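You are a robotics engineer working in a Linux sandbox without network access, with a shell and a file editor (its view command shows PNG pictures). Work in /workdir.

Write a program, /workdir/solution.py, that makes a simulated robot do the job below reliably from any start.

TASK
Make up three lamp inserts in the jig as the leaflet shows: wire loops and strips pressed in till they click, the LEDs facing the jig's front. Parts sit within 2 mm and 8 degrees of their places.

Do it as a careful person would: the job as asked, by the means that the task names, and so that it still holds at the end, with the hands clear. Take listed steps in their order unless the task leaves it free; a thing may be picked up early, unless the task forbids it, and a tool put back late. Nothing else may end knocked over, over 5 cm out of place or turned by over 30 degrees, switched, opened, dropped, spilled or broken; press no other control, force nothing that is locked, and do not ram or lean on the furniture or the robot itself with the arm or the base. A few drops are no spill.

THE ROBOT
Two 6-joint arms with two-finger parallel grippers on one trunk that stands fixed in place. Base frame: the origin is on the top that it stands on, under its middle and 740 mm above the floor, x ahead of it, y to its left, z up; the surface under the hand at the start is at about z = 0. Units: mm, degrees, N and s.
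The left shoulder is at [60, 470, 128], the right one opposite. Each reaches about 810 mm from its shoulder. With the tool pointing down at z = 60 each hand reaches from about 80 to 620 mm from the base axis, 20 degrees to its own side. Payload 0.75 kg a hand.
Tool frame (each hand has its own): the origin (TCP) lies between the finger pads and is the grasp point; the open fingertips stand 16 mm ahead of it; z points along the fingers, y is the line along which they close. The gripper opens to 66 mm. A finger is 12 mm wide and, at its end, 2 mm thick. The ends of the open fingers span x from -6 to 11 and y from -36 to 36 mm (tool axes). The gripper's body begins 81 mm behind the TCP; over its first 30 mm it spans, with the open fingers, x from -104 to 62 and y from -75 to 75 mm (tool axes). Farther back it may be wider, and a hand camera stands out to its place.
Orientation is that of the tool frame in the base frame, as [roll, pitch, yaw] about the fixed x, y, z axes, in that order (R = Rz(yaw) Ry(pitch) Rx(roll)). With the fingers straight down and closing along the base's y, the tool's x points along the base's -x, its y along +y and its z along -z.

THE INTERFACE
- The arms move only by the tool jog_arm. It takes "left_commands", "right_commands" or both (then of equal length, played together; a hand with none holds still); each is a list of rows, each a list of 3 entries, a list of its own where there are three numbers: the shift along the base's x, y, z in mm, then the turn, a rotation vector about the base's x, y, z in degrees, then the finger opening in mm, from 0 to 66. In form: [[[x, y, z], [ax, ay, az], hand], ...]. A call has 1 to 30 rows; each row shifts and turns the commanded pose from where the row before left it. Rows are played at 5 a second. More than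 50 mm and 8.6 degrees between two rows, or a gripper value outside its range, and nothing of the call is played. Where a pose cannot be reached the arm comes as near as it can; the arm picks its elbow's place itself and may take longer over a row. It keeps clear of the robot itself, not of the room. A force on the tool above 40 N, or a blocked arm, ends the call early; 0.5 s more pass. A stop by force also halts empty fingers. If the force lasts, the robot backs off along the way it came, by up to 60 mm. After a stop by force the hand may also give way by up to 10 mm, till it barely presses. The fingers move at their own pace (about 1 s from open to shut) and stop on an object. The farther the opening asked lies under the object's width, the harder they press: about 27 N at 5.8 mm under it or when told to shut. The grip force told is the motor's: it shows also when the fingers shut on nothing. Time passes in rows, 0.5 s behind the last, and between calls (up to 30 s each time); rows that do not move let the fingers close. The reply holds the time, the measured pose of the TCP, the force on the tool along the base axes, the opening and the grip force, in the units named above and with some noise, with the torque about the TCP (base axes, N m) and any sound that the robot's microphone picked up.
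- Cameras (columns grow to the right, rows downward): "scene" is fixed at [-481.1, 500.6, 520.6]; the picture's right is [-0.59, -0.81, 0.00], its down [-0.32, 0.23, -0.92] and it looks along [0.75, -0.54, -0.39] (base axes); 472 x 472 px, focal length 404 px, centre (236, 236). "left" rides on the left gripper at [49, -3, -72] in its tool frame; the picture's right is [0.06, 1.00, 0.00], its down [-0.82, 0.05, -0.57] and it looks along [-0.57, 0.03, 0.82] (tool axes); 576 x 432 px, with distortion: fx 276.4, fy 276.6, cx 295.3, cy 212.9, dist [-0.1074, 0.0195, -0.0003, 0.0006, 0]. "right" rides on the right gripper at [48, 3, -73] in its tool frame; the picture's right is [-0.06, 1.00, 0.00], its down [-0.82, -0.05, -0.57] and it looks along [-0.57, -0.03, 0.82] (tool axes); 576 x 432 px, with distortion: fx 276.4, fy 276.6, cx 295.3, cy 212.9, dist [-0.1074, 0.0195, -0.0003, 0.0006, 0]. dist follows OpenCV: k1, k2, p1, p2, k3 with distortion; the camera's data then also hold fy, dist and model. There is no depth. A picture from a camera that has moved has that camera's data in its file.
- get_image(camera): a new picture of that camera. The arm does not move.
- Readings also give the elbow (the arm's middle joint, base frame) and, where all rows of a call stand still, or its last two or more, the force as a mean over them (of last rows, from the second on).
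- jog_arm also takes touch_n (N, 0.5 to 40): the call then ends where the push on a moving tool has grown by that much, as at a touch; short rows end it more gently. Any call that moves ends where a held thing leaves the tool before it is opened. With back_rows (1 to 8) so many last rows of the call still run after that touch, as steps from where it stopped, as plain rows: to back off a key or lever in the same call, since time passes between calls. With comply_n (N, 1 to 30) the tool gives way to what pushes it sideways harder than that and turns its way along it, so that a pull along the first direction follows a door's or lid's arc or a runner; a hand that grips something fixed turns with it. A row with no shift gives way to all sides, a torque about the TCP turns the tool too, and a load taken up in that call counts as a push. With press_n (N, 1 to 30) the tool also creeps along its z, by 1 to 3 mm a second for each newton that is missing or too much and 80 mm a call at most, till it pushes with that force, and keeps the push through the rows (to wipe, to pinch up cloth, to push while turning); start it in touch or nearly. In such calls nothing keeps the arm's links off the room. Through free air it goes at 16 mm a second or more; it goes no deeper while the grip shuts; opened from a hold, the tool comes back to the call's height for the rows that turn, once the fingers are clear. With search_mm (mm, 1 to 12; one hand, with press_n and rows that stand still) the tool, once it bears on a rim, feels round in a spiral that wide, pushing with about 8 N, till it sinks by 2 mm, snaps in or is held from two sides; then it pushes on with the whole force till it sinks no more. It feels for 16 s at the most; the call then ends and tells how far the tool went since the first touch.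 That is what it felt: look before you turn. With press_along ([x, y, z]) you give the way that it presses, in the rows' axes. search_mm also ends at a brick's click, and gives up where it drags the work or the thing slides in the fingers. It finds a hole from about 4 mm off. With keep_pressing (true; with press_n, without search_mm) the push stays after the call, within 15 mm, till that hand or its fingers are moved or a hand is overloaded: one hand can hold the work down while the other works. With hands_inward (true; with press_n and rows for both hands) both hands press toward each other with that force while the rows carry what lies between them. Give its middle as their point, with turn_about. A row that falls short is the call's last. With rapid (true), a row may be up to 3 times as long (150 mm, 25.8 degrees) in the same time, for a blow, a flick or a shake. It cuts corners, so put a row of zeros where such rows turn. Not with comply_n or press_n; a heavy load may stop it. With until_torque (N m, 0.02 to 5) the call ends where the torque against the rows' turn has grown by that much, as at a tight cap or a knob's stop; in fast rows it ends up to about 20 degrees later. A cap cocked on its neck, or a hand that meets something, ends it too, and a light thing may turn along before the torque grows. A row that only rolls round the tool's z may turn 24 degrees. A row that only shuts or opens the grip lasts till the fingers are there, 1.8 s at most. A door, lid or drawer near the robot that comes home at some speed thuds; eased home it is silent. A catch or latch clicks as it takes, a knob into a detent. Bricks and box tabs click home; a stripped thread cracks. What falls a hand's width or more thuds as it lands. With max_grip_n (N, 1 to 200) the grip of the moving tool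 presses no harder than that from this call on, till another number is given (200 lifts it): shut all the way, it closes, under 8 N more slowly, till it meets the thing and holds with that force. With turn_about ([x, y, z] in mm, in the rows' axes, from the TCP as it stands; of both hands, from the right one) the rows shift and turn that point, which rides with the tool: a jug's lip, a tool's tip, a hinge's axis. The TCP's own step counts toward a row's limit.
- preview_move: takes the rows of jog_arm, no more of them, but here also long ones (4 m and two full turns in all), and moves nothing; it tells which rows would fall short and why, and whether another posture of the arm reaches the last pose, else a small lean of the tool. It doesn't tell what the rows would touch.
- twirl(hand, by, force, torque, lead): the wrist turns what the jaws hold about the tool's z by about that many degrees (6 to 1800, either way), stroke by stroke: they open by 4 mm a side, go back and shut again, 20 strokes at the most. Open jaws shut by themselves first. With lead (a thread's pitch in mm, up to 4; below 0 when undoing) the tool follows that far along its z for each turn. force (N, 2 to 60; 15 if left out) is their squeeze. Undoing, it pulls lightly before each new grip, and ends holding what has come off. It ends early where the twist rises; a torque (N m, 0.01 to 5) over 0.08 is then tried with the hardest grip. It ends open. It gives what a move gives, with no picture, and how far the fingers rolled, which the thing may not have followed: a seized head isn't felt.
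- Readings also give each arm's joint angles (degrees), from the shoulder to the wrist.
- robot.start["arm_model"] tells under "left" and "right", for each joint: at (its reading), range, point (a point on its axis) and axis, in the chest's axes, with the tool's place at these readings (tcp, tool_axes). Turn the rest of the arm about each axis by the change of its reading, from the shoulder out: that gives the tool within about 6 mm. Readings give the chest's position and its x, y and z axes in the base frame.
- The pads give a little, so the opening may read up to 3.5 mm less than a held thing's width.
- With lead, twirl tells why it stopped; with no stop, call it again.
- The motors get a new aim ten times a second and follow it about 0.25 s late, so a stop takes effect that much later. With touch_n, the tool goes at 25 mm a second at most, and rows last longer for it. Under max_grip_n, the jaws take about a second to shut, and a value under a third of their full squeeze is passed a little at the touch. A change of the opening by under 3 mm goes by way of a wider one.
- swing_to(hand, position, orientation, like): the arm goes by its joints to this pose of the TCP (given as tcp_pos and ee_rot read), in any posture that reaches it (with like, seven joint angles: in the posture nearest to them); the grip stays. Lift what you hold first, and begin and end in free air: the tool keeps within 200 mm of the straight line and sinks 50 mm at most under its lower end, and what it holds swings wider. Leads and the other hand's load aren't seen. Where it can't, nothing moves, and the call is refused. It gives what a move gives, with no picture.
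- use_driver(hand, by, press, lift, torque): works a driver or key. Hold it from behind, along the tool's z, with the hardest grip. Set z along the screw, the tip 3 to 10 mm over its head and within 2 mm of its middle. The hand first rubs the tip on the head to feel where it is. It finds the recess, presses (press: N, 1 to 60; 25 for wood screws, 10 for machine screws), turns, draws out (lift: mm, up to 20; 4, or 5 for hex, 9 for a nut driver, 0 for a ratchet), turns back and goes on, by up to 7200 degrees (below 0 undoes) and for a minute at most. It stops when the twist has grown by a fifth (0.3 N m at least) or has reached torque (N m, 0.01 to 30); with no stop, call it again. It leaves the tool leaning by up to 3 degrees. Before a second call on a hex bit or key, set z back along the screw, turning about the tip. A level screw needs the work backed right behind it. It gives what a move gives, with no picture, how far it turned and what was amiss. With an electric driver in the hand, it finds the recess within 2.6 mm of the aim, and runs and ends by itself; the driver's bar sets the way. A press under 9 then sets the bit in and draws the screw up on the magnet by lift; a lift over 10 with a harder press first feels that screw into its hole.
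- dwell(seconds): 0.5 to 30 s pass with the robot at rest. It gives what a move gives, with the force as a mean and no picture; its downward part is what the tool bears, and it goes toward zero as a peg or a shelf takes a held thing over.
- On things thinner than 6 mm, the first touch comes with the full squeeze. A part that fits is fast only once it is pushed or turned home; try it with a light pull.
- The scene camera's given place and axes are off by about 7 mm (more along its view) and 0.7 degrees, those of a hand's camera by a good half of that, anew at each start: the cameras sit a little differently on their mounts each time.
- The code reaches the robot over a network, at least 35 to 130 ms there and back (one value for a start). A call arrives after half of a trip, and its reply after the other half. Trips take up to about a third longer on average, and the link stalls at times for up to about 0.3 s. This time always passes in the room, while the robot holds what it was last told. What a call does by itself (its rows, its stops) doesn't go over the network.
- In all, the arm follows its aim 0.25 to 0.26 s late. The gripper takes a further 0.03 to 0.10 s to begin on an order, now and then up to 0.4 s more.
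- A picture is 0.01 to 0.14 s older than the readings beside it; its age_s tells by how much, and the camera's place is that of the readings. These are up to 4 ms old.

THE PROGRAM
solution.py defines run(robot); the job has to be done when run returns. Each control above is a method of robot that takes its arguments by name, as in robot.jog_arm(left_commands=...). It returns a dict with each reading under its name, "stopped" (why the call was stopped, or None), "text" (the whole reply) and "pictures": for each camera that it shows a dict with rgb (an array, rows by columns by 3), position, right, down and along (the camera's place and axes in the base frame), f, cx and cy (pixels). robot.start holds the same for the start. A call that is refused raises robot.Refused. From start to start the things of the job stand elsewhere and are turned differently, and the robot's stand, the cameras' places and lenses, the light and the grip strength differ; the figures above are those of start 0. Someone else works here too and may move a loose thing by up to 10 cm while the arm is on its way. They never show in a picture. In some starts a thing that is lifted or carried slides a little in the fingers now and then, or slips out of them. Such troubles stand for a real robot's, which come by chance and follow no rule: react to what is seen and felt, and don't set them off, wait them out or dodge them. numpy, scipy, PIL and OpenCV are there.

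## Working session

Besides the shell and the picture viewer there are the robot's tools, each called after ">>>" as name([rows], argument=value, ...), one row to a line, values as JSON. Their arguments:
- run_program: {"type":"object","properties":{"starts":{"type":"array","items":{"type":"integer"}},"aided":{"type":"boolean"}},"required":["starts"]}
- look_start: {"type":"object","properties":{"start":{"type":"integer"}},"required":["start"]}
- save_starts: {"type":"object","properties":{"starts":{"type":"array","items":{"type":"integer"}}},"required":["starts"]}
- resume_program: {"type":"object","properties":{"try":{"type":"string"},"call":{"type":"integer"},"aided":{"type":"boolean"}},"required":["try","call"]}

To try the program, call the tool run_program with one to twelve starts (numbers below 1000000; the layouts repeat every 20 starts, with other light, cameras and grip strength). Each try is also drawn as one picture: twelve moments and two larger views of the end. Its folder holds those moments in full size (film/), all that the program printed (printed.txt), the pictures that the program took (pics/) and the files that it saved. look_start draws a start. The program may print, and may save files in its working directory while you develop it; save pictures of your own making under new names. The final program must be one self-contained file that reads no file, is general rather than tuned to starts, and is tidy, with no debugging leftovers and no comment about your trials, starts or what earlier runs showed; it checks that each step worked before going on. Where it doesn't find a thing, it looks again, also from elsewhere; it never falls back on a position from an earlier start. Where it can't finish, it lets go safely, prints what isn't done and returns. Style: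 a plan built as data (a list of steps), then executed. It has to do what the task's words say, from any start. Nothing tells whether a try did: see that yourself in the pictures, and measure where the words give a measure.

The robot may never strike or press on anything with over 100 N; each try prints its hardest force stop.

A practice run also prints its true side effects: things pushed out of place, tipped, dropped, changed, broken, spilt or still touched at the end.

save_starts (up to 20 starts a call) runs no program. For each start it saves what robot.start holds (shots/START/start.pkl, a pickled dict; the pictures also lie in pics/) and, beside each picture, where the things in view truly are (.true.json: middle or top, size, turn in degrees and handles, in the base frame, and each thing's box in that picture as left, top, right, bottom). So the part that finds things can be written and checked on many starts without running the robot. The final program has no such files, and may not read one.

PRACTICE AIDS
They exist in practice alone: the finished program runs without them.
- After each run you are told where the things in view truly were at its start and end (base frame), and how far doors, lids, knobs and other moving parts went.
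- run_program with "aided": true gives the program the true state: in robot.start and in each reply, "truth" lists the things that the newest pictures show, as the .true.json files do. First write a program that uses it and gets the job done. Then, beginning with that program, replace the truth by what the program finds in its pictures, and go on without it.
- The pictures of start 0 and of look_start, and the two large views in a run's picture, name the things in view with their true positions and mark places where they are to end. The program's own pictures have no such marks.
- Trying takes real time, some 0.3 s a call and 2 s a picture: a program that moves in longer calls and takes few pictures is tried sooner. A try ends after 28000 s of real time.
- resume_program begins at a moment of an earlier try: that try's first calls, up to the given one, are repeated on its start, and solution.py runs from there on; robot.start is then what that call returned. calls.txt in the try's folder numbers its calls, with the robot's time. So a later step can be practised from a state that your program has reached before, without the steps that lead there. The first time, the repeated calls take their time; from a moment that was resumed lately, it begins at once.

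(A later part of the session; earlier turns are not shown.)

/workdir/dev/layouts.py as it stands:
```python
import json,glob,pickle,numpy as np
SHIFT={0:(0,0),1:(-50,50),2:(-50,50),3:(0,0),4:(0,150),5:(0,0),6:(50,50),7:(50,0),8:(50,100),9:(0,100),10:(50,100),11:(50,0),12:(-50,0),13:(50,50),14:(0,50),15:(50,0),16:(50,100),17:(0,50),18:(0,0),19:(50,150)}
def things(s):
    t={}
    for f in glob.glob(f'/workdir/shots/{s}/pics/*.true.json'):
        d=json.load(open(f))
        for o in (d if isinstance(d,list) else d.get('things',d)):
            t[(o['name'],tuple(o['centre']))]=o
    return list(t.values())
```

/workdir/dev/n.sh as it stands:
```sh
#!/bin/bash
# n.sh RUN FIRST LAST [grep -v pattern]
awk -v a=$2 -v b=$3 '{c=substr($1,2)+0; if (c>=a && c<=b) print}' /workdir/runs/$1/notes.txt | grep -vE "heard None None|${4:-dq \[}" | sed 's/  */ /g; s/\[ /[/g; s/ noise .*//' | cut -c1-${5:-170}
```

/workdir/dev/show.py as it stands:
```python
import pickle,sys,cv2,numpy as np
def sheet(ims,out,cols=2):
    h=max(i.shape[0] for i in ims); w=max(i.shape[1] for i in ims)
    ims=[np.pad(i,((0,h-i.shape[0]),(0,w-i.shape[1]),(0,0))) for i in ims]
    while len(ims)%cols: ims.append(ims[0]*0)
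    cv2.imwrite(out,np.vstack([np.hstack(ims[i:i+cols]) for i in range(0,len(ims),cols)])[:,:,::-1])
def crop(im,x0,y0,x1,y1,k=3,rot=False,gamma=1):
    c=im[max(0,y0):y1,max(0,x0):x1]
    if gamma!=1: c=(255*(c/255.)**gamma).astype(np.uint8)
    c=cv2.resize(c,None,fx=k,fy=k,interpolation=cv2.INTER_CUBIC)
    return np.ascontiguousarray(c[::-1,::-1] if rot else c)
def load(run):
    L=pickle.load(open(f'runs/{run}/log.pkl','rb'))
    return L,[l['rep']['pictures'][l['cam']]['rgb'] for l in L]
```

```bash
cd /workdir && cat dev/pics.py dev/seen.py dev/raw.py dev/lib.py; python3 dev/pics.py 027_start28:239,242,250,253,262,274,275,281,282 3; python3 dev/raw.py 027_start28 240 272 right
```

```text
# pics.py RUN call,call.. [x0 y0 x1 y1 k] : raw pictures; several RUN:calls may be joined with +
exec(open('/workdir/dev/lib.py').read())
ims=[]
for part in sys.argv[1].split('+'):
    run,calls=part.split(':'); L,M=logs(run)
    for c in map(int,calls.split(',')):
        im=L[c][2]['pictures'][L[c][1]['camera']]['rgb']
        if len(sys.argv)>3: im=crop(im,*map(int,sys.argv[3:8]),gamma=.8)
        ims.append(lab(im.copy(),f'{run[-3:]} {c}'))
sheet(ims,'/workdir/view/a.png',int(sys.argv[2]))
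# seen.py RUN FIRST LAST [kind] : overlays of the measurements between two calls
exec(open('/workdir/dev/lib.py').read())
L,M=logs(sys.argv[1]); ims=[]
for m in M:
    if int(sys.argv[2])<=m[0]<=int(sys.argv[3]) and (len(sys.argv)<5 or m[1] in sys.argv[4].split(',')):
        ims.append(lab(overlay(view_of(L,m[0]),[(KINDS[m[1]].shape,m[3])],size=230),f'{m[0]} {m[1]} {m[4]:.2f} {m[5]}'))
sheet(ims,'/workdir/view/a.png',3)
# raw.py RUN FIRST LAST side
exec(open('/workdir/dev/lib.py').read())
L,M=logs(sys.argv[1]); side=sys.argv[4]
for c in range(int(sys.argv[2]),int(sys.argv[3])+1):
    n,k,r=L[c]
    rows=k.get(side+'_commands')
    s=''
    if rows: s=f"d={np.sum([x[0] for x in rows],0)} r={np.sum([x[1] for x in rows],0)} g={rows[-1][2]}"
    print(c,n[:3],s,'|',r.get(side+'_tcp_pos'),r.get(side+'_ee_rot'),r.get(side+'_ft_force'),r.get(side+'_gripper_width'),r.get('heard'))
import pickle,time,sys,os,json,glob
for f in sorted(glob.glob('/workdir/src/*.py')): exec(compile(open(f).read(),f,'exec'))
LAST,LOUD,RESUME=99,1,''
for f in ('dev/show.py','dev/layouts.py','dev/harness.py'): exec(open('/workdir/'+f).read())
t=open('/workdir/dev/tools.py').read()
exec(t[t.index('def overlay'):t.index('def light_blob')]); exec(t[t.index('def calibrate'):t.index('def crude_mask')]); exec(t[t.index('def tcp_of'):])
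KINDS={v.name:v for v in list(globals().values()) if isinstance(v,Kind)}
def folder(run): return glob.glob(f'/workdir/runs/{run}*')[0]
def logs(run): return pickle.load(open(folder(run)+'/log.pkl','rb'))
def view_of(L,call):
    n,k,r=L[call]; return View(r['pictures'][k['camera']])
240 jog d=[ 10.75 -25.79  -0.37] r=[ 0.11 -0.08 -0.19] g=0.0 | [332.9, 9.8, 67.6] [-178.8, 15.5, -86.5] [6.1, 10.3, -1.3] 1.6 None
241 jog d=[ -2.52   0.58 -19.04] r=[-1.85  1.02  0.49] g=0.0 | [332.6, 8.7, 61.5] [-179.0, 15.1, -86.6] [-1.5, -2.4, 2.4] 1.6 None
242 get  | None None None None None
243 jog d=[0.63 0.34 0.08] r=[ 0.19 -0.19  0.01] g=0.0 | [331.8, 8.5, 59.8] [-179.2, 15.0, -86.2] [-4.4, -5.9, 0.1] 1.6 None
244 jog d=[1.47 0.52 6.69] r=[ 0.57 -0.54 -0.47] g=0.0 | [333.4, 8.6, 59.8] [-178.7, 14.9, -86.2] [-0.9, -0.8, -1.1] 1.6 None
245 jog d=[-1.5  -0.06 -0.05] r=[-0.06  0.43 -0.11] g=0.0 | [333.0, 8.6, 59.8] [-178.9, 15.0, -86.2] [0.3, 1.1, -0.3] 1.6 None
246 jog d=[  0.2   -1.08 -13.44] r=[-1.11  0.5   0.06] g=0.0 | [332.6, 8.9, 54.8] [-179.2, 14.7, -86.0] [-1.4, -1.6, 1.6] 1.6 None
247 jog d=[ 0.41  1.41 -1.05] r=[ 0.3  -0.08 -0.09] g=0.0 | [333.9, 10.0, 51.6] [-178.9, 14.8, -86.0] [0.4, 0.7, 1.8] 1.6 None
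248 jog d=[ 1.31  1.08 -3.15] r=[ 0.16 -0.26 -0.05] g=0.0 | [335.0, 11.5, 51.3] [-178.5, 15.3, -86.0] [0.3, -0.3, 3.6] 1.6 None
249 jog d=[ 1.08 -0.04  5.72] r=[ 0.42 -0.7   0.27] g=0.0 | [335.1, 10.2, 50.8] [-178.3, 14.8, -85.8] [0.3, -2.2, 0.0] 1.6 None
250 get  | None None None None None
251 jog d=[ 1.86  1.15 31.81] r=[ 0.95 -0.97  0.07] g=0.0 | [336.1, 10.5, 69.5] [-178.2, 14.7, -85.7] [1.3, 2.4, -4.4] 1.6 None
252 jog d=[ -4.42  -0.54 -20.86] r=[-1.56  2.24 -0.5 ] g=0.0 | [333.3, 10.6, 64.4] [-179.4, 14.3, -86.7] [-4.0, -9.5, -0.5] 1.6 None
253 get  | None None None None None
254 jog d=[-1.86  1.81 22.59] r=[ 1.95 -0.72  0.64] g=0.0 | [332.0, 11.7, 72.1] [-179.5, 15.1, -86.9] [3.6, 5.4, -2.1] 1.6 None
255 jog d=[-0.15  0.08  0.42] r=[0.08 0.04 0.13] g=0.0 | [330.3, 11.1, 73.0] [179.9, 15.1, -86.9] [0.5, 0.8, -3.5] 1.6 None
256 jog d=[ 1.35 -0.06 -6.57] r=[-0.47 -0.08  0.14] g=0.0 | [331.1, 11.7, 73.4] [-179.7, 15.3, -86.5] [-0.7, -0.9, -1.4] 1.6 None
257 jog d=[-0.66 -0.1   0.23] r=[-0.04  0.16  0.11] g=0.0 | [331.9, 12.3, 73.8] [-179.4, 15.5, -86.3] [3.5, 4.0, -1.3] 1.6 None
258 jog d=[-0.93 -0.07  0.24] r=[ 0.    0.29 -0.09] g=0.0 | [331.1, 13.3, 74.0] [-179.5, 15.7, -86.2] [3.7, 6.7, -0.2] 1.6 None
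259 jog d=[ 0.72 -0.82 -0.3 ] r=[-0.31 -0.15 -0.35] g=0.0 | [331.1, 12.4, 73.9] [-179.6, 15.4, -86.1] [2.5, 4.6, -0.6] 1.6 None
260 jog d=[ 0.08 -0.21  0.05] r=[-0.03  0.03 -0.07] g=0.0 | [330.7, 11.3, 73.8] [-179.7, 15.1, -86.3] [-2.2, -3.9, -2.7] 1.6 None
261 jog d=[0.09 1.04 0.48] r=[ 0.3  -0.07 -0.09] g=0.0 | [331.3, 11.8, 74.2] [-179.6, 15.3, -86.3] [-0.7, -1.9, -1.8] 1.6 None
262 get  | None None None None None
263 jog d=[-0.34 -0.82 -7.46] r=[-0.73  0.52 -0.14] g=0.0 | [331.1, 11.8, 74.1] [-179.7, 15.2, -86.5] [-4.9, -8.4, -0.1] 1.6 None
264 jog d=[-0.44 -0.41 -0.9 ] r=[-0.13 -0.01  0.58] g=0.0 | [331.8, 12.6, 74.3] [-179.5, 15.4, -86.4] [-2.0, -2.3, 0.8] 1.6 None
265 jog d=[-0.51 -0.45 -0.48] r=[-0.19  0.14 -0.03] g=0.0 | [331.4, 12.7, 74.2] [-179.6, 15.5, -86.2] [0.1, 0.0, 1.4] 1.6 None
266 jog d=[ 0.68 -0.32  6.89] r=[ 0.4  -0.41 -0.39] g=0.0 | [331.2, 11.3, 73.5] [-179.6, 15.0, -86.4] [2.4, 3.0, -1.5] 1.6 None
267 jog d=[ 0.24  0.81 -0.12] r=[ 0.24 -0.   -0.24] g=0.0 | [331.8, 12.2, 73.4] [-179.5, 15.4, -86.4] [3.8, 6.6, 1.2] 1.6 None
268 jog d=[-0.12 -0.34  0.34] r=[-0.09  0.07  0.09] g=0.0 | [330.4, 10.6, 72.9] [-179.8, 14.9, -86.3] [-1.0, -1.4, -2.0] 1.6 None
269 jog d=[0.85 1.46 1.06] r=[ 0.42 -0.25 -0.13] g=0.0 | [331.8, 12.3, 73.2] [-179.4, 15.4, -86.3] [3.5, 5.0, -1.3] 1.6 None
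270 jog d=[-0.47 -0.79 -0.31] r=[-0.27  0.14 -0.06] g=0.0 | [331.0, 10.7, 73.3] [-179.7, 14.9, -86.7] [-0.6, -2.3, -1.5] 1.6 None
271 jog d=[ 1.07  0.7  16.44] r=[ 0.71 -0.6  -0.12] g=0.0 | [331.4, 11.3, 80.3] [-179.7, 15.1, -86.8] [-0.2, 1.8, -3.4] 1.6 None
272 jog  | [331.5, 11.7, 81.3] [-179.6, 15.1, -86.8] [1.3, 2.1, -4.1] 1.6 None
```

View /workdir/view/a.png

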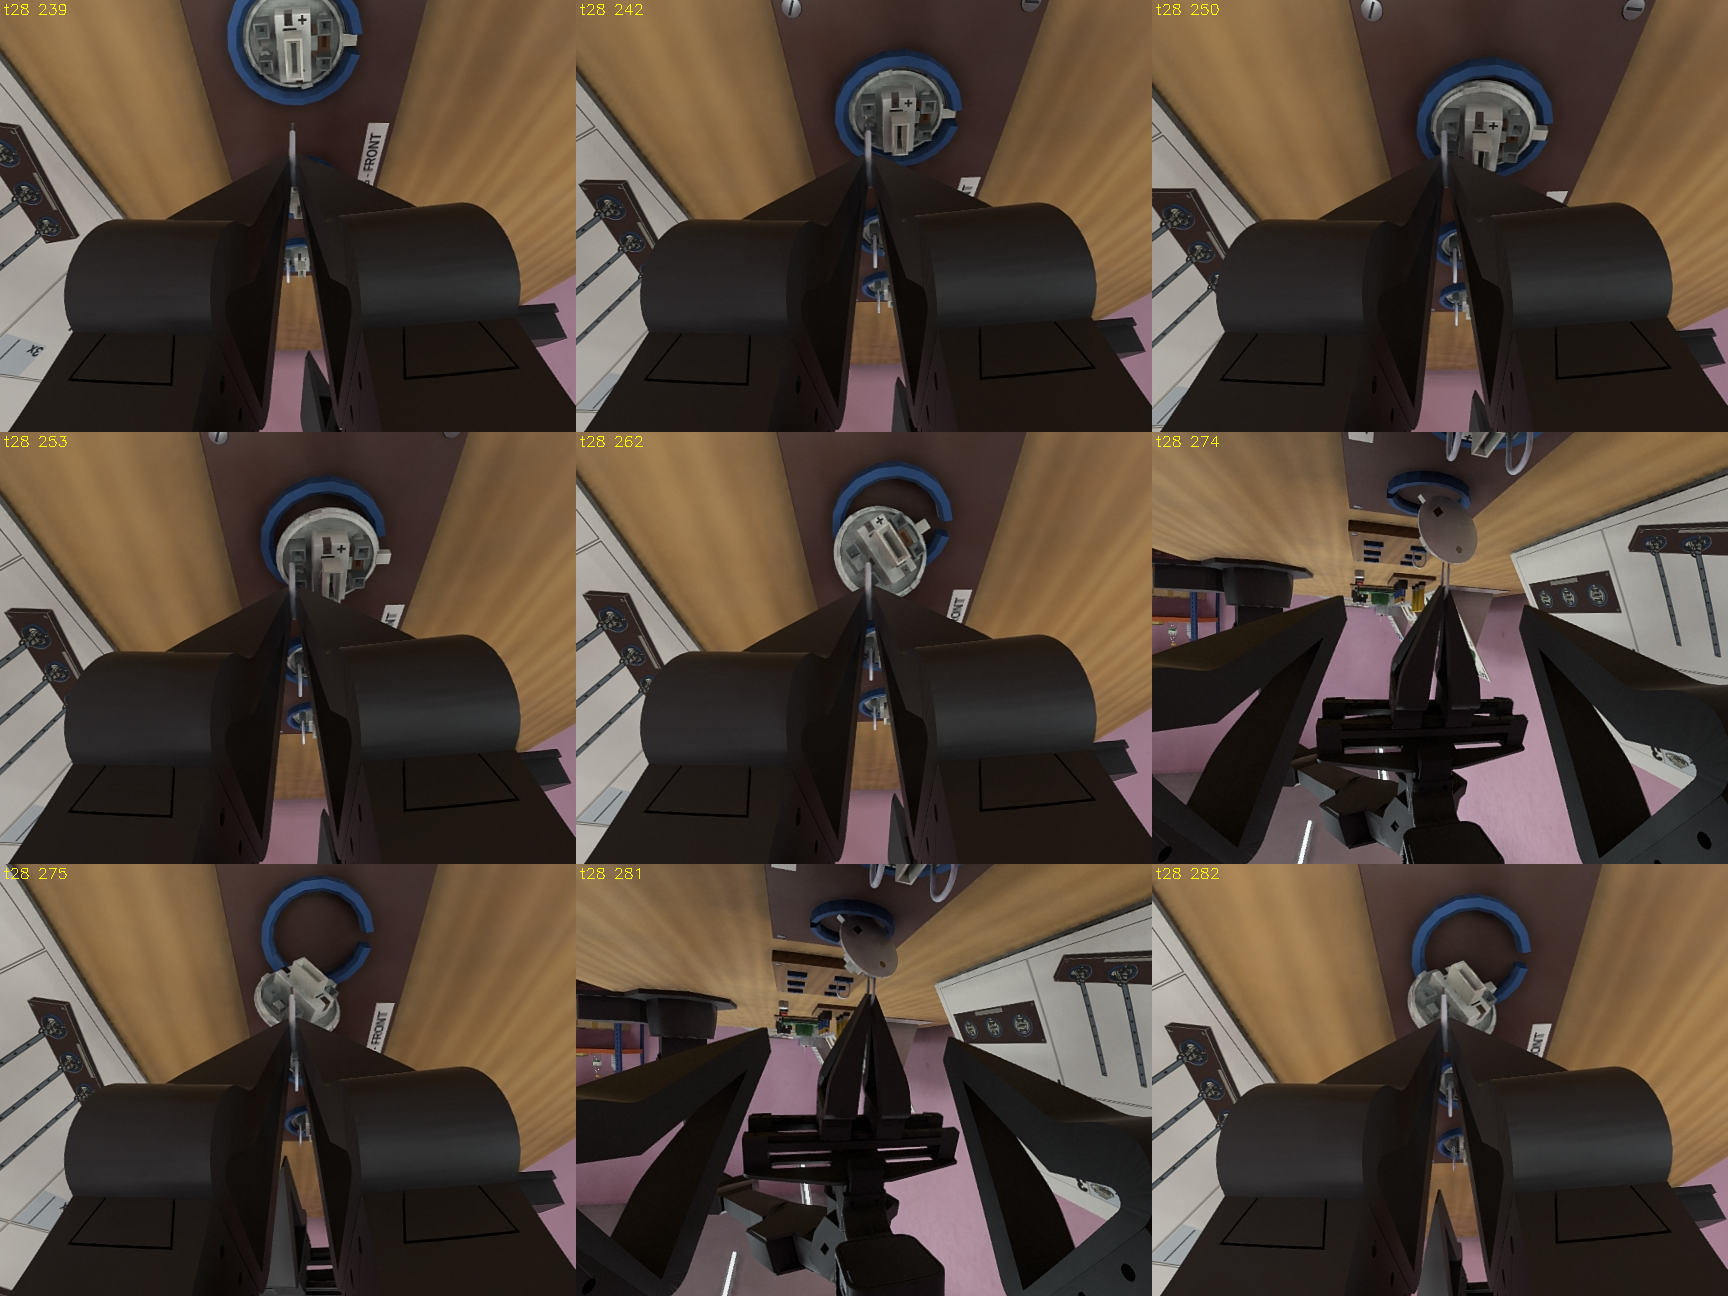

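```bash
cd /workdir && dev/n.sh 027_start30 86 133 "dq \[|step \[" 170 | cut -c1-150; echo; dev/n.sh 027_start30 197 300 "dq \[|step \[|see " 170 | cut -c1-150
```

```text
[86] see ring True 0.74 inn [-0.07 -0.27 -0.09 -0.22 -0.02 -0.27] prior [0.51 0.54 0.72 0.25 0.29 0.33]
[86] see cap True 0.74 inn [-0.79 -0.02 0.55 -0.16 -0.2 -0.45] prior [0.47 0.44 0.72 1.02 1.03 2.02]
[86] seated False [True] [-0.41 -0.01 -0.04 -0.12 -0.21 -0.42]
[86] == 4 back loop in the left ring wall 173
[86] chosen loop 5.42 right [285.34 -175.14 11.98] 1.90 2.25
[88] see loop rack True 0.61 inn [-4.4 -0.91 -2.8 -0.09 0.23 0.54] prior [5.97 10. 7.04 1.85 1.33 1.99]
[88] see loop True 0.93 inn [0.01 -0.67 0.13 0.18 2.38 1.78] prior [0.55 0.85 0.34 2.02 4.01 2.02]
[89] settled [-0.86 0.39 1.08 0.14 -0.24 -0.2 ] 0
[90] see loop rack True 0.67 inn [0.22 -0. 0.02 0.06 -0.36 0.06] prior [0.59 0.51 0.51 0.29 0.27 0.3 ]
[90] see loop True 0.80 inn [-0.03 -0.06 0.1 0.59 0.69 1.27] prior [0.36 0.7 0.25 1.55 1.22 1.31]
[91] settled [-0.26 0.68 0.28 0.21 -0.06 -0.27] 0
[92] shut 1.70 23.90 [-0.03 0.66 -0.4 0.04 -0.05 0.35]
[96] see loop True 0.51 inn [0.14 0.88 1.05 2.27 0.33 -0.27] prior [0.27 1.42 1.21 2.5 0.64 0.64]
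[96] see jig False 0.08 inn [0.22 0.56 -0.72 0.34 0.4 -0.45] prior [6.55 4.55 6.59 1.16 1.35 1.04]
[96] see jig False 0.08 inn [0.23 0.66 -0.84 0.36 0.39 -0.42] prior [7.06 4.91 7.11 1.24 1.45 1.12]
[96] see cap True 0.42 inn [-7.87 5.66 5.62 0.85 0.47 -0.63] prior [7.1 4.55 8.01 1.36 1.53 1.55]
[96] doubt [True False True] [0.33 1.4 0.73 2.51 0.7 0.82] pinch [-0.74 0.04 -0.29 -0.03 0.19 0.14]
[98] settled [0.53 -0.17 -0.95 -0.06 0.6 -0.41] 1
[99] see loop True 0.65 inn [0.04 2.11 0.64 2.25 0.05 -0.12] prior [0.21 1.4 0.74 2.59 0.57 0.63]
[99] see cap True 0.65 inn [0.28 -3.61 -1.77 -0.88 0.01 -0.15] prior [0.48 0.52 0.64 0.48 0.42 0.54]
[99] doubt [True True] [0.25 1.37 0.64 2.54 0.62 0.73] pinch [-0.68 0.04 -0.41 -0.03 0.42 0.16]
[102] settled [0.38 -0.37 0.68 0.31 0.15 -0.01] 3
[106] settled [-0.44 -0.3 -0.79 0.85 0.11 -0.02] 3
[107] see loop True 0.64 inn [0.09 1.85 0.43 1.88 0.06 -0.14] prior [0.18 1.4 0.71 2.63 0.55 0.63]
[107] see cap True 0.70 inn [0.2 -2.17 -1.39 -0.59 0.06 -0.54] prior [0.39 0.46 0.66 0.37 0.32 0.39]
[107] doubt [True True] [0.23 1.38 0.63 2.58 0.58 0.7 ] pinch [-0.59 0.05 -0.47 -0.03 0.57 0.19]
[109] settled [0.26 0.28 0.9 1.3 -0.24 -0.17] 2
[110] vantage 160.00 28.29 60.80 50.00 0.00 12.00 [29.67] [-31.4 -13.34 148.65 -94.07 21.57 113.69]
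[113] see loop True 0.48 inn [1.2 2.64 1.66 3.23 -0.68 -0.33] prior [6.05 5.49 6.14 3.47 1.45 1.68]
[113] see jig True 0.69 inn [2.24 1.77 -1.89 0.33 0.19 0.32] prior [1.73 1.97 2.36 0.79 0.98 1.04]
[113] see cap True 0.77 inn [-0.03 -1.23 0.71 -0.38 -0.39 -0.93] prior [0.59 0.82 0.71 0.66 0.78 1.19]
[114] see loop True 0.70 inn [0.06 0.28 0.56 1.68 0.23 -0.27] prior [0.18 1.09 0.78 2.59 0.56 0.64]
[114] see jig True 0.83 inn [-0.32 2.6 -2.22 0.2 -0.73 0.16] prior [1.01 0.57 0.82 0.31 0.49 0.52]
[114] see cap True 0.71 inn [0.13 0.04 -0.66 -0.07 -0.03 0.14] prior [0.37 0.35 0.48 0.46 0.45 0.62]
[114] doubt [True True True] [0.26 0.95 0.41 2.47 0.61 0.74] pinch [-0.09 0.11 -1.58 -0.23 3.8 0.21]
[116] settled [0.33 0.2 -0.44 0.15 0.21 0.09] 1
[117] see loop True 0.71 inn [-0.26 -0.67 1.63 -3.37 0.27 -0.1 ] prior [0.79 1.26 1.14 2.59 0.65 0.71]
[117] see cap True 0.73 inn [-0.34 -0.59 1.14 -0.09 -0. 0.1 ] prior [0.37 0.55 0.46 0.38 0.39 0.42]
[118] see loop True 0.64 inn [0.03 0.64 -0.04 1.26 0.05 -0.16] prior [0.16 0.77 0.49 2.04 0.53 0.61]
[118] see cap True 0.66 inn [-0.67 -0.12 0.41 -0.09 0.14 -0.1 ] prior [0.53 0.57 0.7 0.32 0.32 0.37]
[118] doubt [True True] [0.21 0.6 0.35 2. 0.57 0.67] pinch [-0.09 0.11 -1.88 -0.19 2.65 0.22]
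[122] settled [0.39 0.29 -0.06 -0.96 0.44 0. ] 4
[123] press 0 [-0.58 -0.13 -6. -1.11 0.62 0.16] False [0.4, -1.4, 2.4]
[124] press 0 [-0.46 0.24 -3. -0.9 0.09 0.63] False [-3.5, -6.3, 2.5]
[125] press 0 [-1.78 -1.37 -4.53 -1.47 0.38 0.81] False [2.1, 3.7, 2.0]
[126] heard snap None
[126] press 3 [-1.13 0.42 -0.76 -0.52 1.44 0.1 ] True [-1.6, -3.6, 3.2]
[127] press 3 [0.19 0.74 0.05 -0.08 1.61 -0.05] True [-2.5, -4.3, 0.4]
[128] press 3 [0.2 0.79 0.19 0.3 1.98 0.21] True [2.9, 7.1, 1.4]
[129] eased [0.85 1.07 -0.43 0.63 2.1 0.12] True [-2.9, -6.5, -0.4]
[132] see cap True 0.63 inn [0.81 0.38 -0.33 0.08 -0.06 0. ] prior [0.73 0.67 1.23 0.29 0.29 0.31]
[132] see loop True 0.89 inn [-0.05 -0.03 0.07 -0.02 0.36 -2.77] prior [0.44 0.58 0.58 1.03 1.03 2.02]
[133] see cap True 0.74 inn [-1.07 0.19 2.41 0.13 0.29 -0.08] prior [0.4 0.5 0.47 0.3 0.32 0.33]
[133] see loop True 0.85 inn [0.02 0.3 0.28 -0.85 -0.38 -1.25] prior [0.37 0.56 0.5 1. 0.84 1.34]
[133] seated True [True, True] [0.05 0.13 0.24 -0.27 0.04 -1.97]
[133] == 5 front loop in the left ring wall 281
[133] chosen loop 3.89 right [336.94 -175.27 11.99] 1.90 2.25

[197] seated True [True] [0.04 -0.06 0.09 0.11 0.17 -0.29]
[197] == 7 front loop in the middle ring wall 416
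[197] chosen loop 0.25 right [284.46 -219.7 12.03] 1.90 0.25
[200] settled [-1.69 -0.24 -0.28 0.14 0.04 -0.01] 0
[204] settled [0.1 0.75 0.52 0.13 -0.26 0.26] 2
[205] shut 1.70 23.70 [-0.24 0.67 -0.49 -0.22 -0.28 -0.17]
[208] doubt [True True True] [0.34 1.08 1.05 2.39 0.7 0.77] pinch [3.02 0.02 0.81 0.01 0.83 0.04]
[210] settled [0.73 1.17 1.94 0.12 -0.71 -0.29] 1
[211] doubt [True True] [0.27 1.03 1.06 2.32 0.63 0.71] pinch [3.28 0.02 0.91 0.01 0.23 0.04]
[214] settled [-0.18 0.12 0.57 -0.74 -0.26 -0.58] 3
[215] press 0 [-1.07 -0.3 -3.73 -0.81 -0.11 -0.55] False [-2.4, -5.0, 1.6]
[216] press 0 [-1.11 -1.14 -3.06 -1.04 -0.21 -0.57] False [-5.7, -11.0, 2.1]
[217] press 0 [-2.09 -3.23 -1.91 -1.49 -0. -0.46] False [-0.3, 0.2, 1.8]
[218] press 0 [-2.01 -3.75 0.88 -1.5 -0.18 -0.19] False [-1.8, -4.3, 0.8]
[219] eased [-2.7 -3.28 1.41 -1.42 0.14 -0.49] False [-1.9, -3.3, 0.1]
[220] doubt [True True] [0.27 1.42 1.3 2.82 0.64 0.72] pinch [6.54 0.03 2.39 0.04 -3.3 0.06]
[223] settled [0.79 -0.75 -1.44 -2.5 -0.16 -0.21] 2
[224] doubt [True True] [0.27 1.23 1.34 2.65 0.62 0.69] pinch [6.5 0.03 2.38 0.06 -3.7 0.04]
[226] settled [0.26 0.11 0.58 -1.41 -0.43 -0.4 ] 2
[227] press 0 [-0.16 -0.05 -2.67 -1.39 -0.38 -0.51] False [-3.0, -7.8, 0.1]
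[228] press 0 [-0.73 -0.59 -1.25 -1.45 -0.29 -0.31] False [-2.0, -5.7, 0.9]
[229] press 0 [-0.83 -0.45 2.41 -1.23 -0.43 -0.19] False [-6.5, -12.6, -2.0]
[230] press 0 [-1.16 -1.05 4.93 -1.22 -0.42 -0.23] False [-3.0, -7.4, 0.6]
[231] eased [-1.88 -0.35 5.43 -1.01 -0.22 -0.23] False [-0.6, -1.3, 0.3]
[232] doubt [True True] [0.28 1.49 1.56 3.1 0.64 0.71] pinch [9.86 0.05 3.28 0.08 -5.92 0.03]
[233] vantage 195.00 18.01 74.87 60.00 0.00 12.00 [30.] [-32.4 -5.36 148.21 -109.37 38.42 138.87]
[237] doubt [True True True] [0.31 0.95 0.61 2.59 0.66 0.76] pinch [9.61 0.03 -1.74 0.14 -3.01 0.09]
[239] settled [1.02 1.14 0.15 0.1 -0.61 0.18] 1
[241] doubt [True True] [0.24 0.6 0.51 1.72 0.6 0.68] pinch [9.38 -0.02 -1.49 0.33 -5.05 0.13]
[249] settled [-0.73 -0.59 -1.45 -2.1 0. 0.34] 8
[250] press 0 [-1.7 -1.02 -6.96 -2.28 0.27 0.29] False [-0.6, -2.8, 2.0]
[251] press 0 [-2.47 -1. -4.16 -2.14 0.4 0.37] False [-1.1, -3.3, 1.8]
[252] press 0 [-2.85 -2.03 -3.82 -2.37 0.5 0.42] False [0.5, 1.0, 1.3]
[253] press 3 [-3.05 0.07 1.67 -1.74 0.62 0.11] False [2.6, 5.3, 2.5]
[254] press 3 [-4.46 0.15 2.54 -1.65 1.18 -0.08] False [2.5, 1.9, 4.4]
[255] eased [-4.93 0.13 2.56 -1.65 1.39 -0.31] False [2.3, 6.6, 1.1]
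[257] doubt [True True] [0.25 1.02 0.8 2.33 0.6 0.68] pinch [10.1 -0.19 -0.58 0.53 -4.55 -0.24]
[260] settled [0.07 -0.67 -1.13 -0.97 0.27 -0.24] 2
[262] doubt [True True] [0.24 0.57 0.5 1.55 0.57 0.64] pinch [10.14 -0.21 0.3 0.65 -5.33 -0.19]
[264] settled [0.05 0.36 -0.24 -1.42 0.21 0.1 ] 2
[265] press 0 [0.51 2.32 -2.34 -1.04 0.03 0.08] False [-3.6, -9.4, 0.4]
[266] press 0 [0.05 3.17 1.09 -0.68 0.01 0.25] False [-0.6, -1.0, 1.5]
[267] press 0 [-0.69 2.42 3.04 -0.77 0.19 0.27] False [0.1, -0.1, 1.4]
[268] press 0 [-0.96 2.21 3.56 -0.78 0.27 0.28] False [-0.4, -1.3, 1.3]
[269] press 3 [-1.47 3.09 4.54 -0.54 0.54 0.02] False [-1.0, -4.4, 4.1]
[270] eased [-1.03 4.33 4.34 -0.22 0.46 -0.26] False [0.1, -0.8, 1.4]
[272] doubt [True True] [0.26 1.11 0.78 2.34 0.6 0.66] pinch [11.87 -0.21 2.07 0.72 -6.86 -0.19]
[274] settled [0.87 0.14 -1.46 -1.81 -0.54 -0.29] 1
[276] doubt [True True] [0.24 0.85 0.52 2.05 0.57 0.61] pinch [11.72 -0.22 1.94 0.86 -7.35 -0.07]
[284] settled [1.11 1.44 0.38 -1.92 -0.55 -0.46] 8
[285] press 0 [0.85 1.08 -4.94 -2.03 -0.28 -0.43] False [-1.9, -7.0, 0.1]
[286] press 0 [1.03 0.31 -3.44 -2.16 -0.39 -0.46] False [-3.6, -8.3, 1.1]
[287] press 0 [0.26 -0.47 -1.29 -2.24 -0.21 -0.51] False [-1.4, -3.4, 0.6]
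[288] press 0 [-0.71 -2.29 -1.17 -2.68 0.01 -0.41] False [1.9, 1.9, 2.1]
[289] press 3 [-2.32 -0.55 1.75 -2.13 0.35 -0.31] False [-0.1, -1.7, 2.0]
[290] press 3 [-2.87 1. 5.92 -1.51 0.33 -0.2 ] False [-6.6, -14.1, 1.0]
[291] eased [-3.18 2.35 5.85 -1.17 0.37 -0.27] False [-3.9, -6.5, -0.6]
[293] doubt [True True] [0.26 1.16 1. 2.69 0.59 0.64] pinch [11.14 -0.36 1.86 0.8 -7.43 -0.16]
[294] vantage 235.00 28.18 15.51 50.00 0.00 12.00 [30.] [-92.74 -1.14 126.55 60.15 59.67 -112.66]
[298] doubt [True True True] [0.31 0.62 1.37 1.51 0.66 0.71] pinch [12.15 -0.31 2.52 0.7 -15.85 -0.16]
[298] TROUBLE the right arm can't go straight on
[299] == 7 front loop in the middle ring wall 621
[300] TROUBLE the right arm has no free way
[300] TROUBLE the right arm has no free way
[300] == 7 front loop in the middle ring wall 627
[300] TROUBLE the right arm has no free way
[300] == 7 front loop in the middle ring wall 627
[300] TROUBLE the right arm has no free way
[300] TROUBLE the right arm has no free way
[300] == 7 front loop in the middle ring wall 627
[300] TROUBLE the right arm has no free way
[300] == 7 front loop in the middle ring wall 627
[300] TROUBLE the right arm has no free way
[300] TROUBLE the right arm has no free way
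[300] == 7 front loop in the middle ring wall 628
[300] TROUBLE the right arm has no free way
[300] == 7 front loop in the middle ring wall 628
[300] TROUBLE the right arm has no free way
[300] TROUBLE the right arm has no free way
[300] == 8 back loop in the right ring wall 628
```

```bash
cd /workdir && python3 dev/pics.py 027_start30:208,211,220,232,236,237,240,256,261,271,292,297 4 150 40 450 265 2; dev/n.sh 027_start30 205 262 "dq \[|step \[|press|settled" 170 | cut -c1-150; python3 dev/raw.py 027_start30 204 232 right
```

```text
[205] shut 1.70 23.70 [-0.24 0.67 -0.49 -0.22 -0.28 -0.17]
[208] see loop True 0.63 inn [0.11 3.22 -2.07 0.07 0.08 -0.16] prior [0.26 1.4 1.21 2.5 0.64 0.64]
[208] see jig True 0.69 inn [2.72 0.46 0.63 0.19 -0.08 -0.48] prior [4.36 3.7 5.12 0.86 0.85 0.81]
[208] see cap True 0.75 inn [0.61 0.74 0.32 -0.02 0.17 0.28] prior [0.39 0.59 0.78 0.63 0.7 1.15]
[208] doubt [True True True] [0.34 1.08 1.05 2.39 0.7 0.77] pinch [3.02 0.02 0.81 0.01 0.83 0.04]
[211] see loop True 0.59 inn [-0.01 -0.54 -0.2 -4.14 0.16 -0.08] prior [0.23 1.12 1.03 2.49 0.6 0.63]
[211] see cap True 0.71 inn [-0.04 0.46 -0.2 0.04 -0.11 -0.07] prior [0.46 0.42 0.69 0.41 0.39 0.45]
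[211] doubt [True True] [0.27 1.03 1.06 2.32 0.63 0.71] pinch [3.28 0.02 0.91 0.01 0.23 0.04]
[219] eased [-2.7 -3.28 1.41 -1.42 0.14 -0.49] False [-1.9, -3.3, 0.1]
[220] see loop True 0.74 inn [0.03 1.52 -3.05 -5. 0.35 -0.05] prior [0.22 1.53 1.42 3.04 0.6 0.66]
[220] see cap True 0.70 inn [0.12 0.1 0.3 0.21 -0.27 0.67] prior [1.32 1.08 1.5 0.4 0.37 0.4 ]
[220] doubt [True True] [0.27 1.42 1.3 2.82 0.64 0.72] pinch [6.54 0.03 2.39 0.04 -3.3 0.06]
[224] see loop True 0.68 inn [-0.11 0.04 1.47 -3.05 0.42 0.03] prior [0.22 1.46 1.31 2.92 0.59 0.65]
[224] see cap True 0.71 inn [-0.04 0.14 0.26 0.04 0.01 0.45] prior [0.61 0.63 0.72 0.3 0.28 0.32]
[224] doubt [True True] [0.27 1.23 1.34 2.65 0.62 0.69] pinch [6.5 0.03 2.38 0.06 -3.7 0.04]
[231] eased [-1.88 -0.35 5.43 -1.01 -0.22 -0.23] False [-0.6, -1.3, 0.3]
[232] see loop True 0.74 inn [-0.02 3.88 -0.48 -3.35 0.34 -0.08] prior [0.22 1.67 1.63 3.31 0.61 0.67]
[232] see cap True 0.69 inn [-0.14 -0.27 -0.35 0.04 -0.06 0.38] prior [1.35 1.13 1.56 0.35 0.33 0.35]
[232] doubt [True True] [0.28 1.49 1.56 3.1 0.64 0.71] pinch [9.86 0.05 3.28 0.08 -5.92 0.03]
[233] vantage 195.00 18.01 74.87 60.00 0.00 12.00 [30.] [-32.4 -5.36 148.21 -109.37 38.42 138.87]
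[236] see loop True 0.70 inn [0.96 3.78 3.63 6.55 -0.57 -0.68] prior [2.14 2.3 2.82 3.71 0.84 0.92]
[236] see jig True 0.64 inn [-1.1 1.79 -3.34 0.59 0.69 -0. ] prior [0.89 1. 1.37 0.28 0.37 0.27]
[236] see cap True 0.77 inn [0.24 -0.29 -0.02 0.45 0.79 -0.02] prior [0.41 0.63 0.54 0.61 0.66 1.11]
[237] see loop True 0.60 inn [0.06 -0.39 1.08 0.88 0.07 -0.1 ] prior [0.23 1.33 0.93 2.81 0.61 0.66]
[237] see jig True 0.83 inn [0.2 1.03 0.54 0.12 -0.15 -0.42] prior [0.6 0.88 0.87 0.3 0.38 0.47]
[237] see cap True 0.74 inn [0.11 0.74 0.8 -0.03 -0.1 0.93] prior [0.3 0.4 0.53 0.49 0.48 0.79]
[237] doubt [True True True] [0.31 0.95 0.61 2.59 0.66 0.76] pinch [9.61 0.03 -1.74 0.14 -3.01 0.09]
[240] see loop True 0.72 inn [-0.9 -0.21 -1.45 1.69 0.02 -0.36] prior [0.72 1.29 1.06 2.7 0.69 0.75]
[240] see cap True 0.69 inn [0.82 -0.76 -0.59 -0.16 0.06 0.3 ] prior [0.35 0.56 0.41 0.41 0.42 0.51]
[241] see loop True 0.72 inn [-0.12 -1.02 0.58 -5.61 0.48 0.04] prior [0.21 0.97 0.63 2.34 0.57 0.63]
[241] see cap True 0.73 inn [-0.68 0.67 0.4 0.09 -0.17 0.09] prior [0.45 0.59 0.75 0.36 0.33 0.4 ]
[241] doubt [True True] [0.24 0.6 0.51 1.72 0.6 0.68] pinch [9.38 -0.02 -1.49 0.33 -5.05 0.13]
[255] eased [-4.93 0.13 2.56 -1.65 1.39 -0.31] False [2.3, 6.6, 1.1]
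[256] see loop True 0.70 inn [1.41 0.07 -4.83 -0.21 -0.14 0.29] prior [1.4 1.79 1.83 2.65 0.71 0.75]
[256] see cap True 0.65 inn [1.33 -0.82 -1.67 -0.17 -0.58 0.27] prior [0.37 0.56 0.41 0.35 0.35 0.42]
[257] see loop True 0.62 inn [-1.41 1.88 0.04 1.56 -0.17 0.94] prior [0.21 1.27 1. 2.54 0.58 0.63]
[257] see cap True 0.71 inn [0.4 -0.38 -1.48 0.09 -0.57 -0.34] prior [0.71 1.09 1.23 0.36 0.32 0.36]
[257] doubt [True True] [0.25 1.02 0.8 2.33 0.6 0.68] pinch [10.1 -0.19 -0.58 0.53 -4.55 -0.24]
[261] see loop True 0.65 inn [-0.16 -0.73 -1.57 0.33 -0.11 -0.13] prior [0.56 1.3 1.08 2.46 0.66 0.72]
[261] see cap True 0.68 inn [1.12 -0.59 -0.38 -0.1 0.27 0.01] prior [0.34 0.55 0.4 0.33 0.33 0.39]
[262] see loop True 0.67 inn [0.17 0.3 0.04 -1.81 0.22 0.05] prior [0.19 0.97 0.63 2.2 0.54 0.61]
[262] see cap True 0.75 inn [-0.08 -0.06 -0.11 0.01 -0.02 0.29] prior [0.39 0.49 0.61 0.27 0.26 0.29]
[262] doubt [True True] [0.24 0.57 0.5 1.55 0.57 0.64] pinch [10.14 -0.21 0.3 0.65 -5.33 -0.19]
204 jog d=[1.13 0.61 3.55] r=[ 0.4  -0.44  0.28] g=15.9 | [279.6, -209.0, 46.2] [-177.7, 25.7, -176.9] [1.5, 0.8, -3.0] 16.3 None
205 jog d=[0. 0. 0.] r=[0. 0. 0.] g=0.0 | [279.6, -208.5, 46.5] [-177.7, 25.7, -176.6] [0.3, 1.4, 0.3] 1.7 None
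206 jog d=[ 1.17  1.54 32.55] r=[ 0.24 -0.23 -0.08] g=0.0 | [279.7, -208.6, 76.4] [-177.7, 25.7, -176.7] [-0.5, -0.9, -4.9] 1.7 None
207 jog d=[ 18.31 313.44   3.73] r=[ 3.69 -2.93 87.87] g=0.0 | [302.3, 104.0, 78.8] [-176.5, 27.5, -88.7] [-5.4, -12.1, -0.9] 1.7 None
208 get  | None None None None None
209 jog d=[  5.76  -2.92 -11.89] r=[-0.17  0.36 -0.39] g=0.0 | [305.8, 105.8, 73.5] [-176.8, 28.3, -88.6] [0.9, 2.5, 3.5] 1.7 None
210 jog d=[-2.24  0.7  -7.36] r=[-0.57  0.83  0.35] g=0.0 | [303.0, 103.9, 60.7] [-178.0, 27.1, -88.7] [-4.3, -8.4, 0.0] 1.7 None
211 get  | None None None None None
212 jog d=[ 1.6   1.98 17.42] r=[ 1.66 -1.07  0.11] g=0.0 | [304.9, 104.9, 61.4] [-177.5, 27.4, -88.8] [0.7, 4.5, -3.4] 1.7 None
213 jog d=[-1.24 -0.85 -9.03] r=[-0.83  0.69  0.07] g=0.0 | [304.2, 105.3, 61.8] [-177.6, 27.6, -88.7] [3.4, 7.3, -0.2] 1.7 None
214 jog d=[ 0.24 -0.38  0.03] r=[-0.11  0.12 -0.31] g=0.0 | [303.7, 104.5, 61.5] [-177.5, 27.3, -88.2] [0.5, -0.8, -1.4] 1.7 None
215 jog d=[ -0.54  -0.85 -14.31] r=[-1.12  0.42  0.15] g=0.0 | [304.3, 104.5, 56.9] [-177.6, 27.0, -88.2] [-2.4, -5.0, 1.6] 1.7 None
216 jog d=[ 1.23  0.96 -1.19] r=[ 0.23 -0.11 -0.34] g=0.0 | [304.4, 105.2, 56.2] [-177.6, 27.2, -88.2] [-5.7, -11.0, 2.1] 1.7 None
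217 jog d=[ 0.12  0.69 -0.67] r=[0.21 0.1  0.03] g=0.0 | [305.2, 107.0, 55.1] [-177.4, 27.7, -88.2] [-0.3, 0.2, 1.8] 1.7 None
218 jog d=[ 0.82  1.8  -1.02] r=[ 0.47 -0.2  -0.07] g=0.0 | [305.2, 107.5, 52.3] [-177.6, 27.7, -88.6] [-1.8, -4.3, 0.8] 1.7 None
219 jog d=[ 0.2  -1.24  3.54] r=[-0.07 -0.36  0.18] g=0.0 | [305.7, 107.1, 51.8] [-177.2, 27.6, -88.1] [-1.9, -3.3, 0.1] 1.7 None
220 get  | None None None None None
221 jog d=[ 1.07  2.5  35.66] r=[ 1.62 -0.83  0.14] g=0.0 | [306.2, 105.8, 70.4] [-177.0, 27.5, -88.0] [0.1, -1.3, -5.0] 1.7 None
222 jog d=[ -1.47  -0.9  -21.67] r=[-3.07  2.1  -0.27] g=0.0 | [304.8, 106.4, 68.4] [-178.7, 25.9, -89.3] [-6.4, -13.9, -1.2] 1.7 None
223 jog d=[-4.57  1.1  -3.58] r=[-0.71 -1.16  0.46] g=0.0 | [302.6, 107.9, 67.0] [-177.5, 25.5, -88.3] [-4.3, -10.8, -0.4] 1.7 None
224 get  | None None None None None
225 jog d=[ 3.78 -0.07  1.71] r=[-1.05  0.21 -0.24] g=0.0 | [302.9, 108.3, 66.3] [-177.8, 24.2, -88.0] [-5.5, -10.6, -1.1] 1.7 None
226 jog d=[-0.61 -1.19 -3.14] r=[-0.46  0.11 -0.12] g=0.0 | [303.4, 107.9, 64.4] [-177.9, 23.9, -88.2] [-4.4, -10.3, -0.6] 1.7 None
227 jog d=[-0.7  -0.32 -6.68] r=[-0.48  0.41  0.13] g=0.0 | [303.6, 107.7, 58.7] [-178.0, 23.6, -88.2] [-3.0, -7.8, 0.1] 1.7 None
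228 jog d=[ 0.78  0.8  -2.34] r=[ 0.11 -0.04 -0.12] g=0.0 | [304.1, 108.2, 57.3] [-177.9, 23.7, -88.3] [-2.0, -5.7, 0.9] 1.7 None
229 jog d=[ 0.51  0.51 -1.37] r=[ 0.07 -0.11 -0.11] g=0.0 | [304.3, 108.2, 53.6] [-178.1, 23.5, -88.5] [-6.5, -12.6, -2.0] 1.7 None
230 jog d=[ 0.22  0.05 -3.73] r=[-0.21  0.11 -0.05] g=0.0 | [304.6, 108.8, 51.1] [-178.1, 23.5, -88.5] [-3.0, -7.4, 0.6] 1.7 None
231 jog d=[ 0.63 -0.97  4.13] r=[-0.03 -0.44  0.22] g=0.0 | [305.2, 108.3, 50.6] [-177.9, 23.2, -88.4] [-0.6, -1.3, 0.3] 1.7 None
232 get  | None None None None None
```

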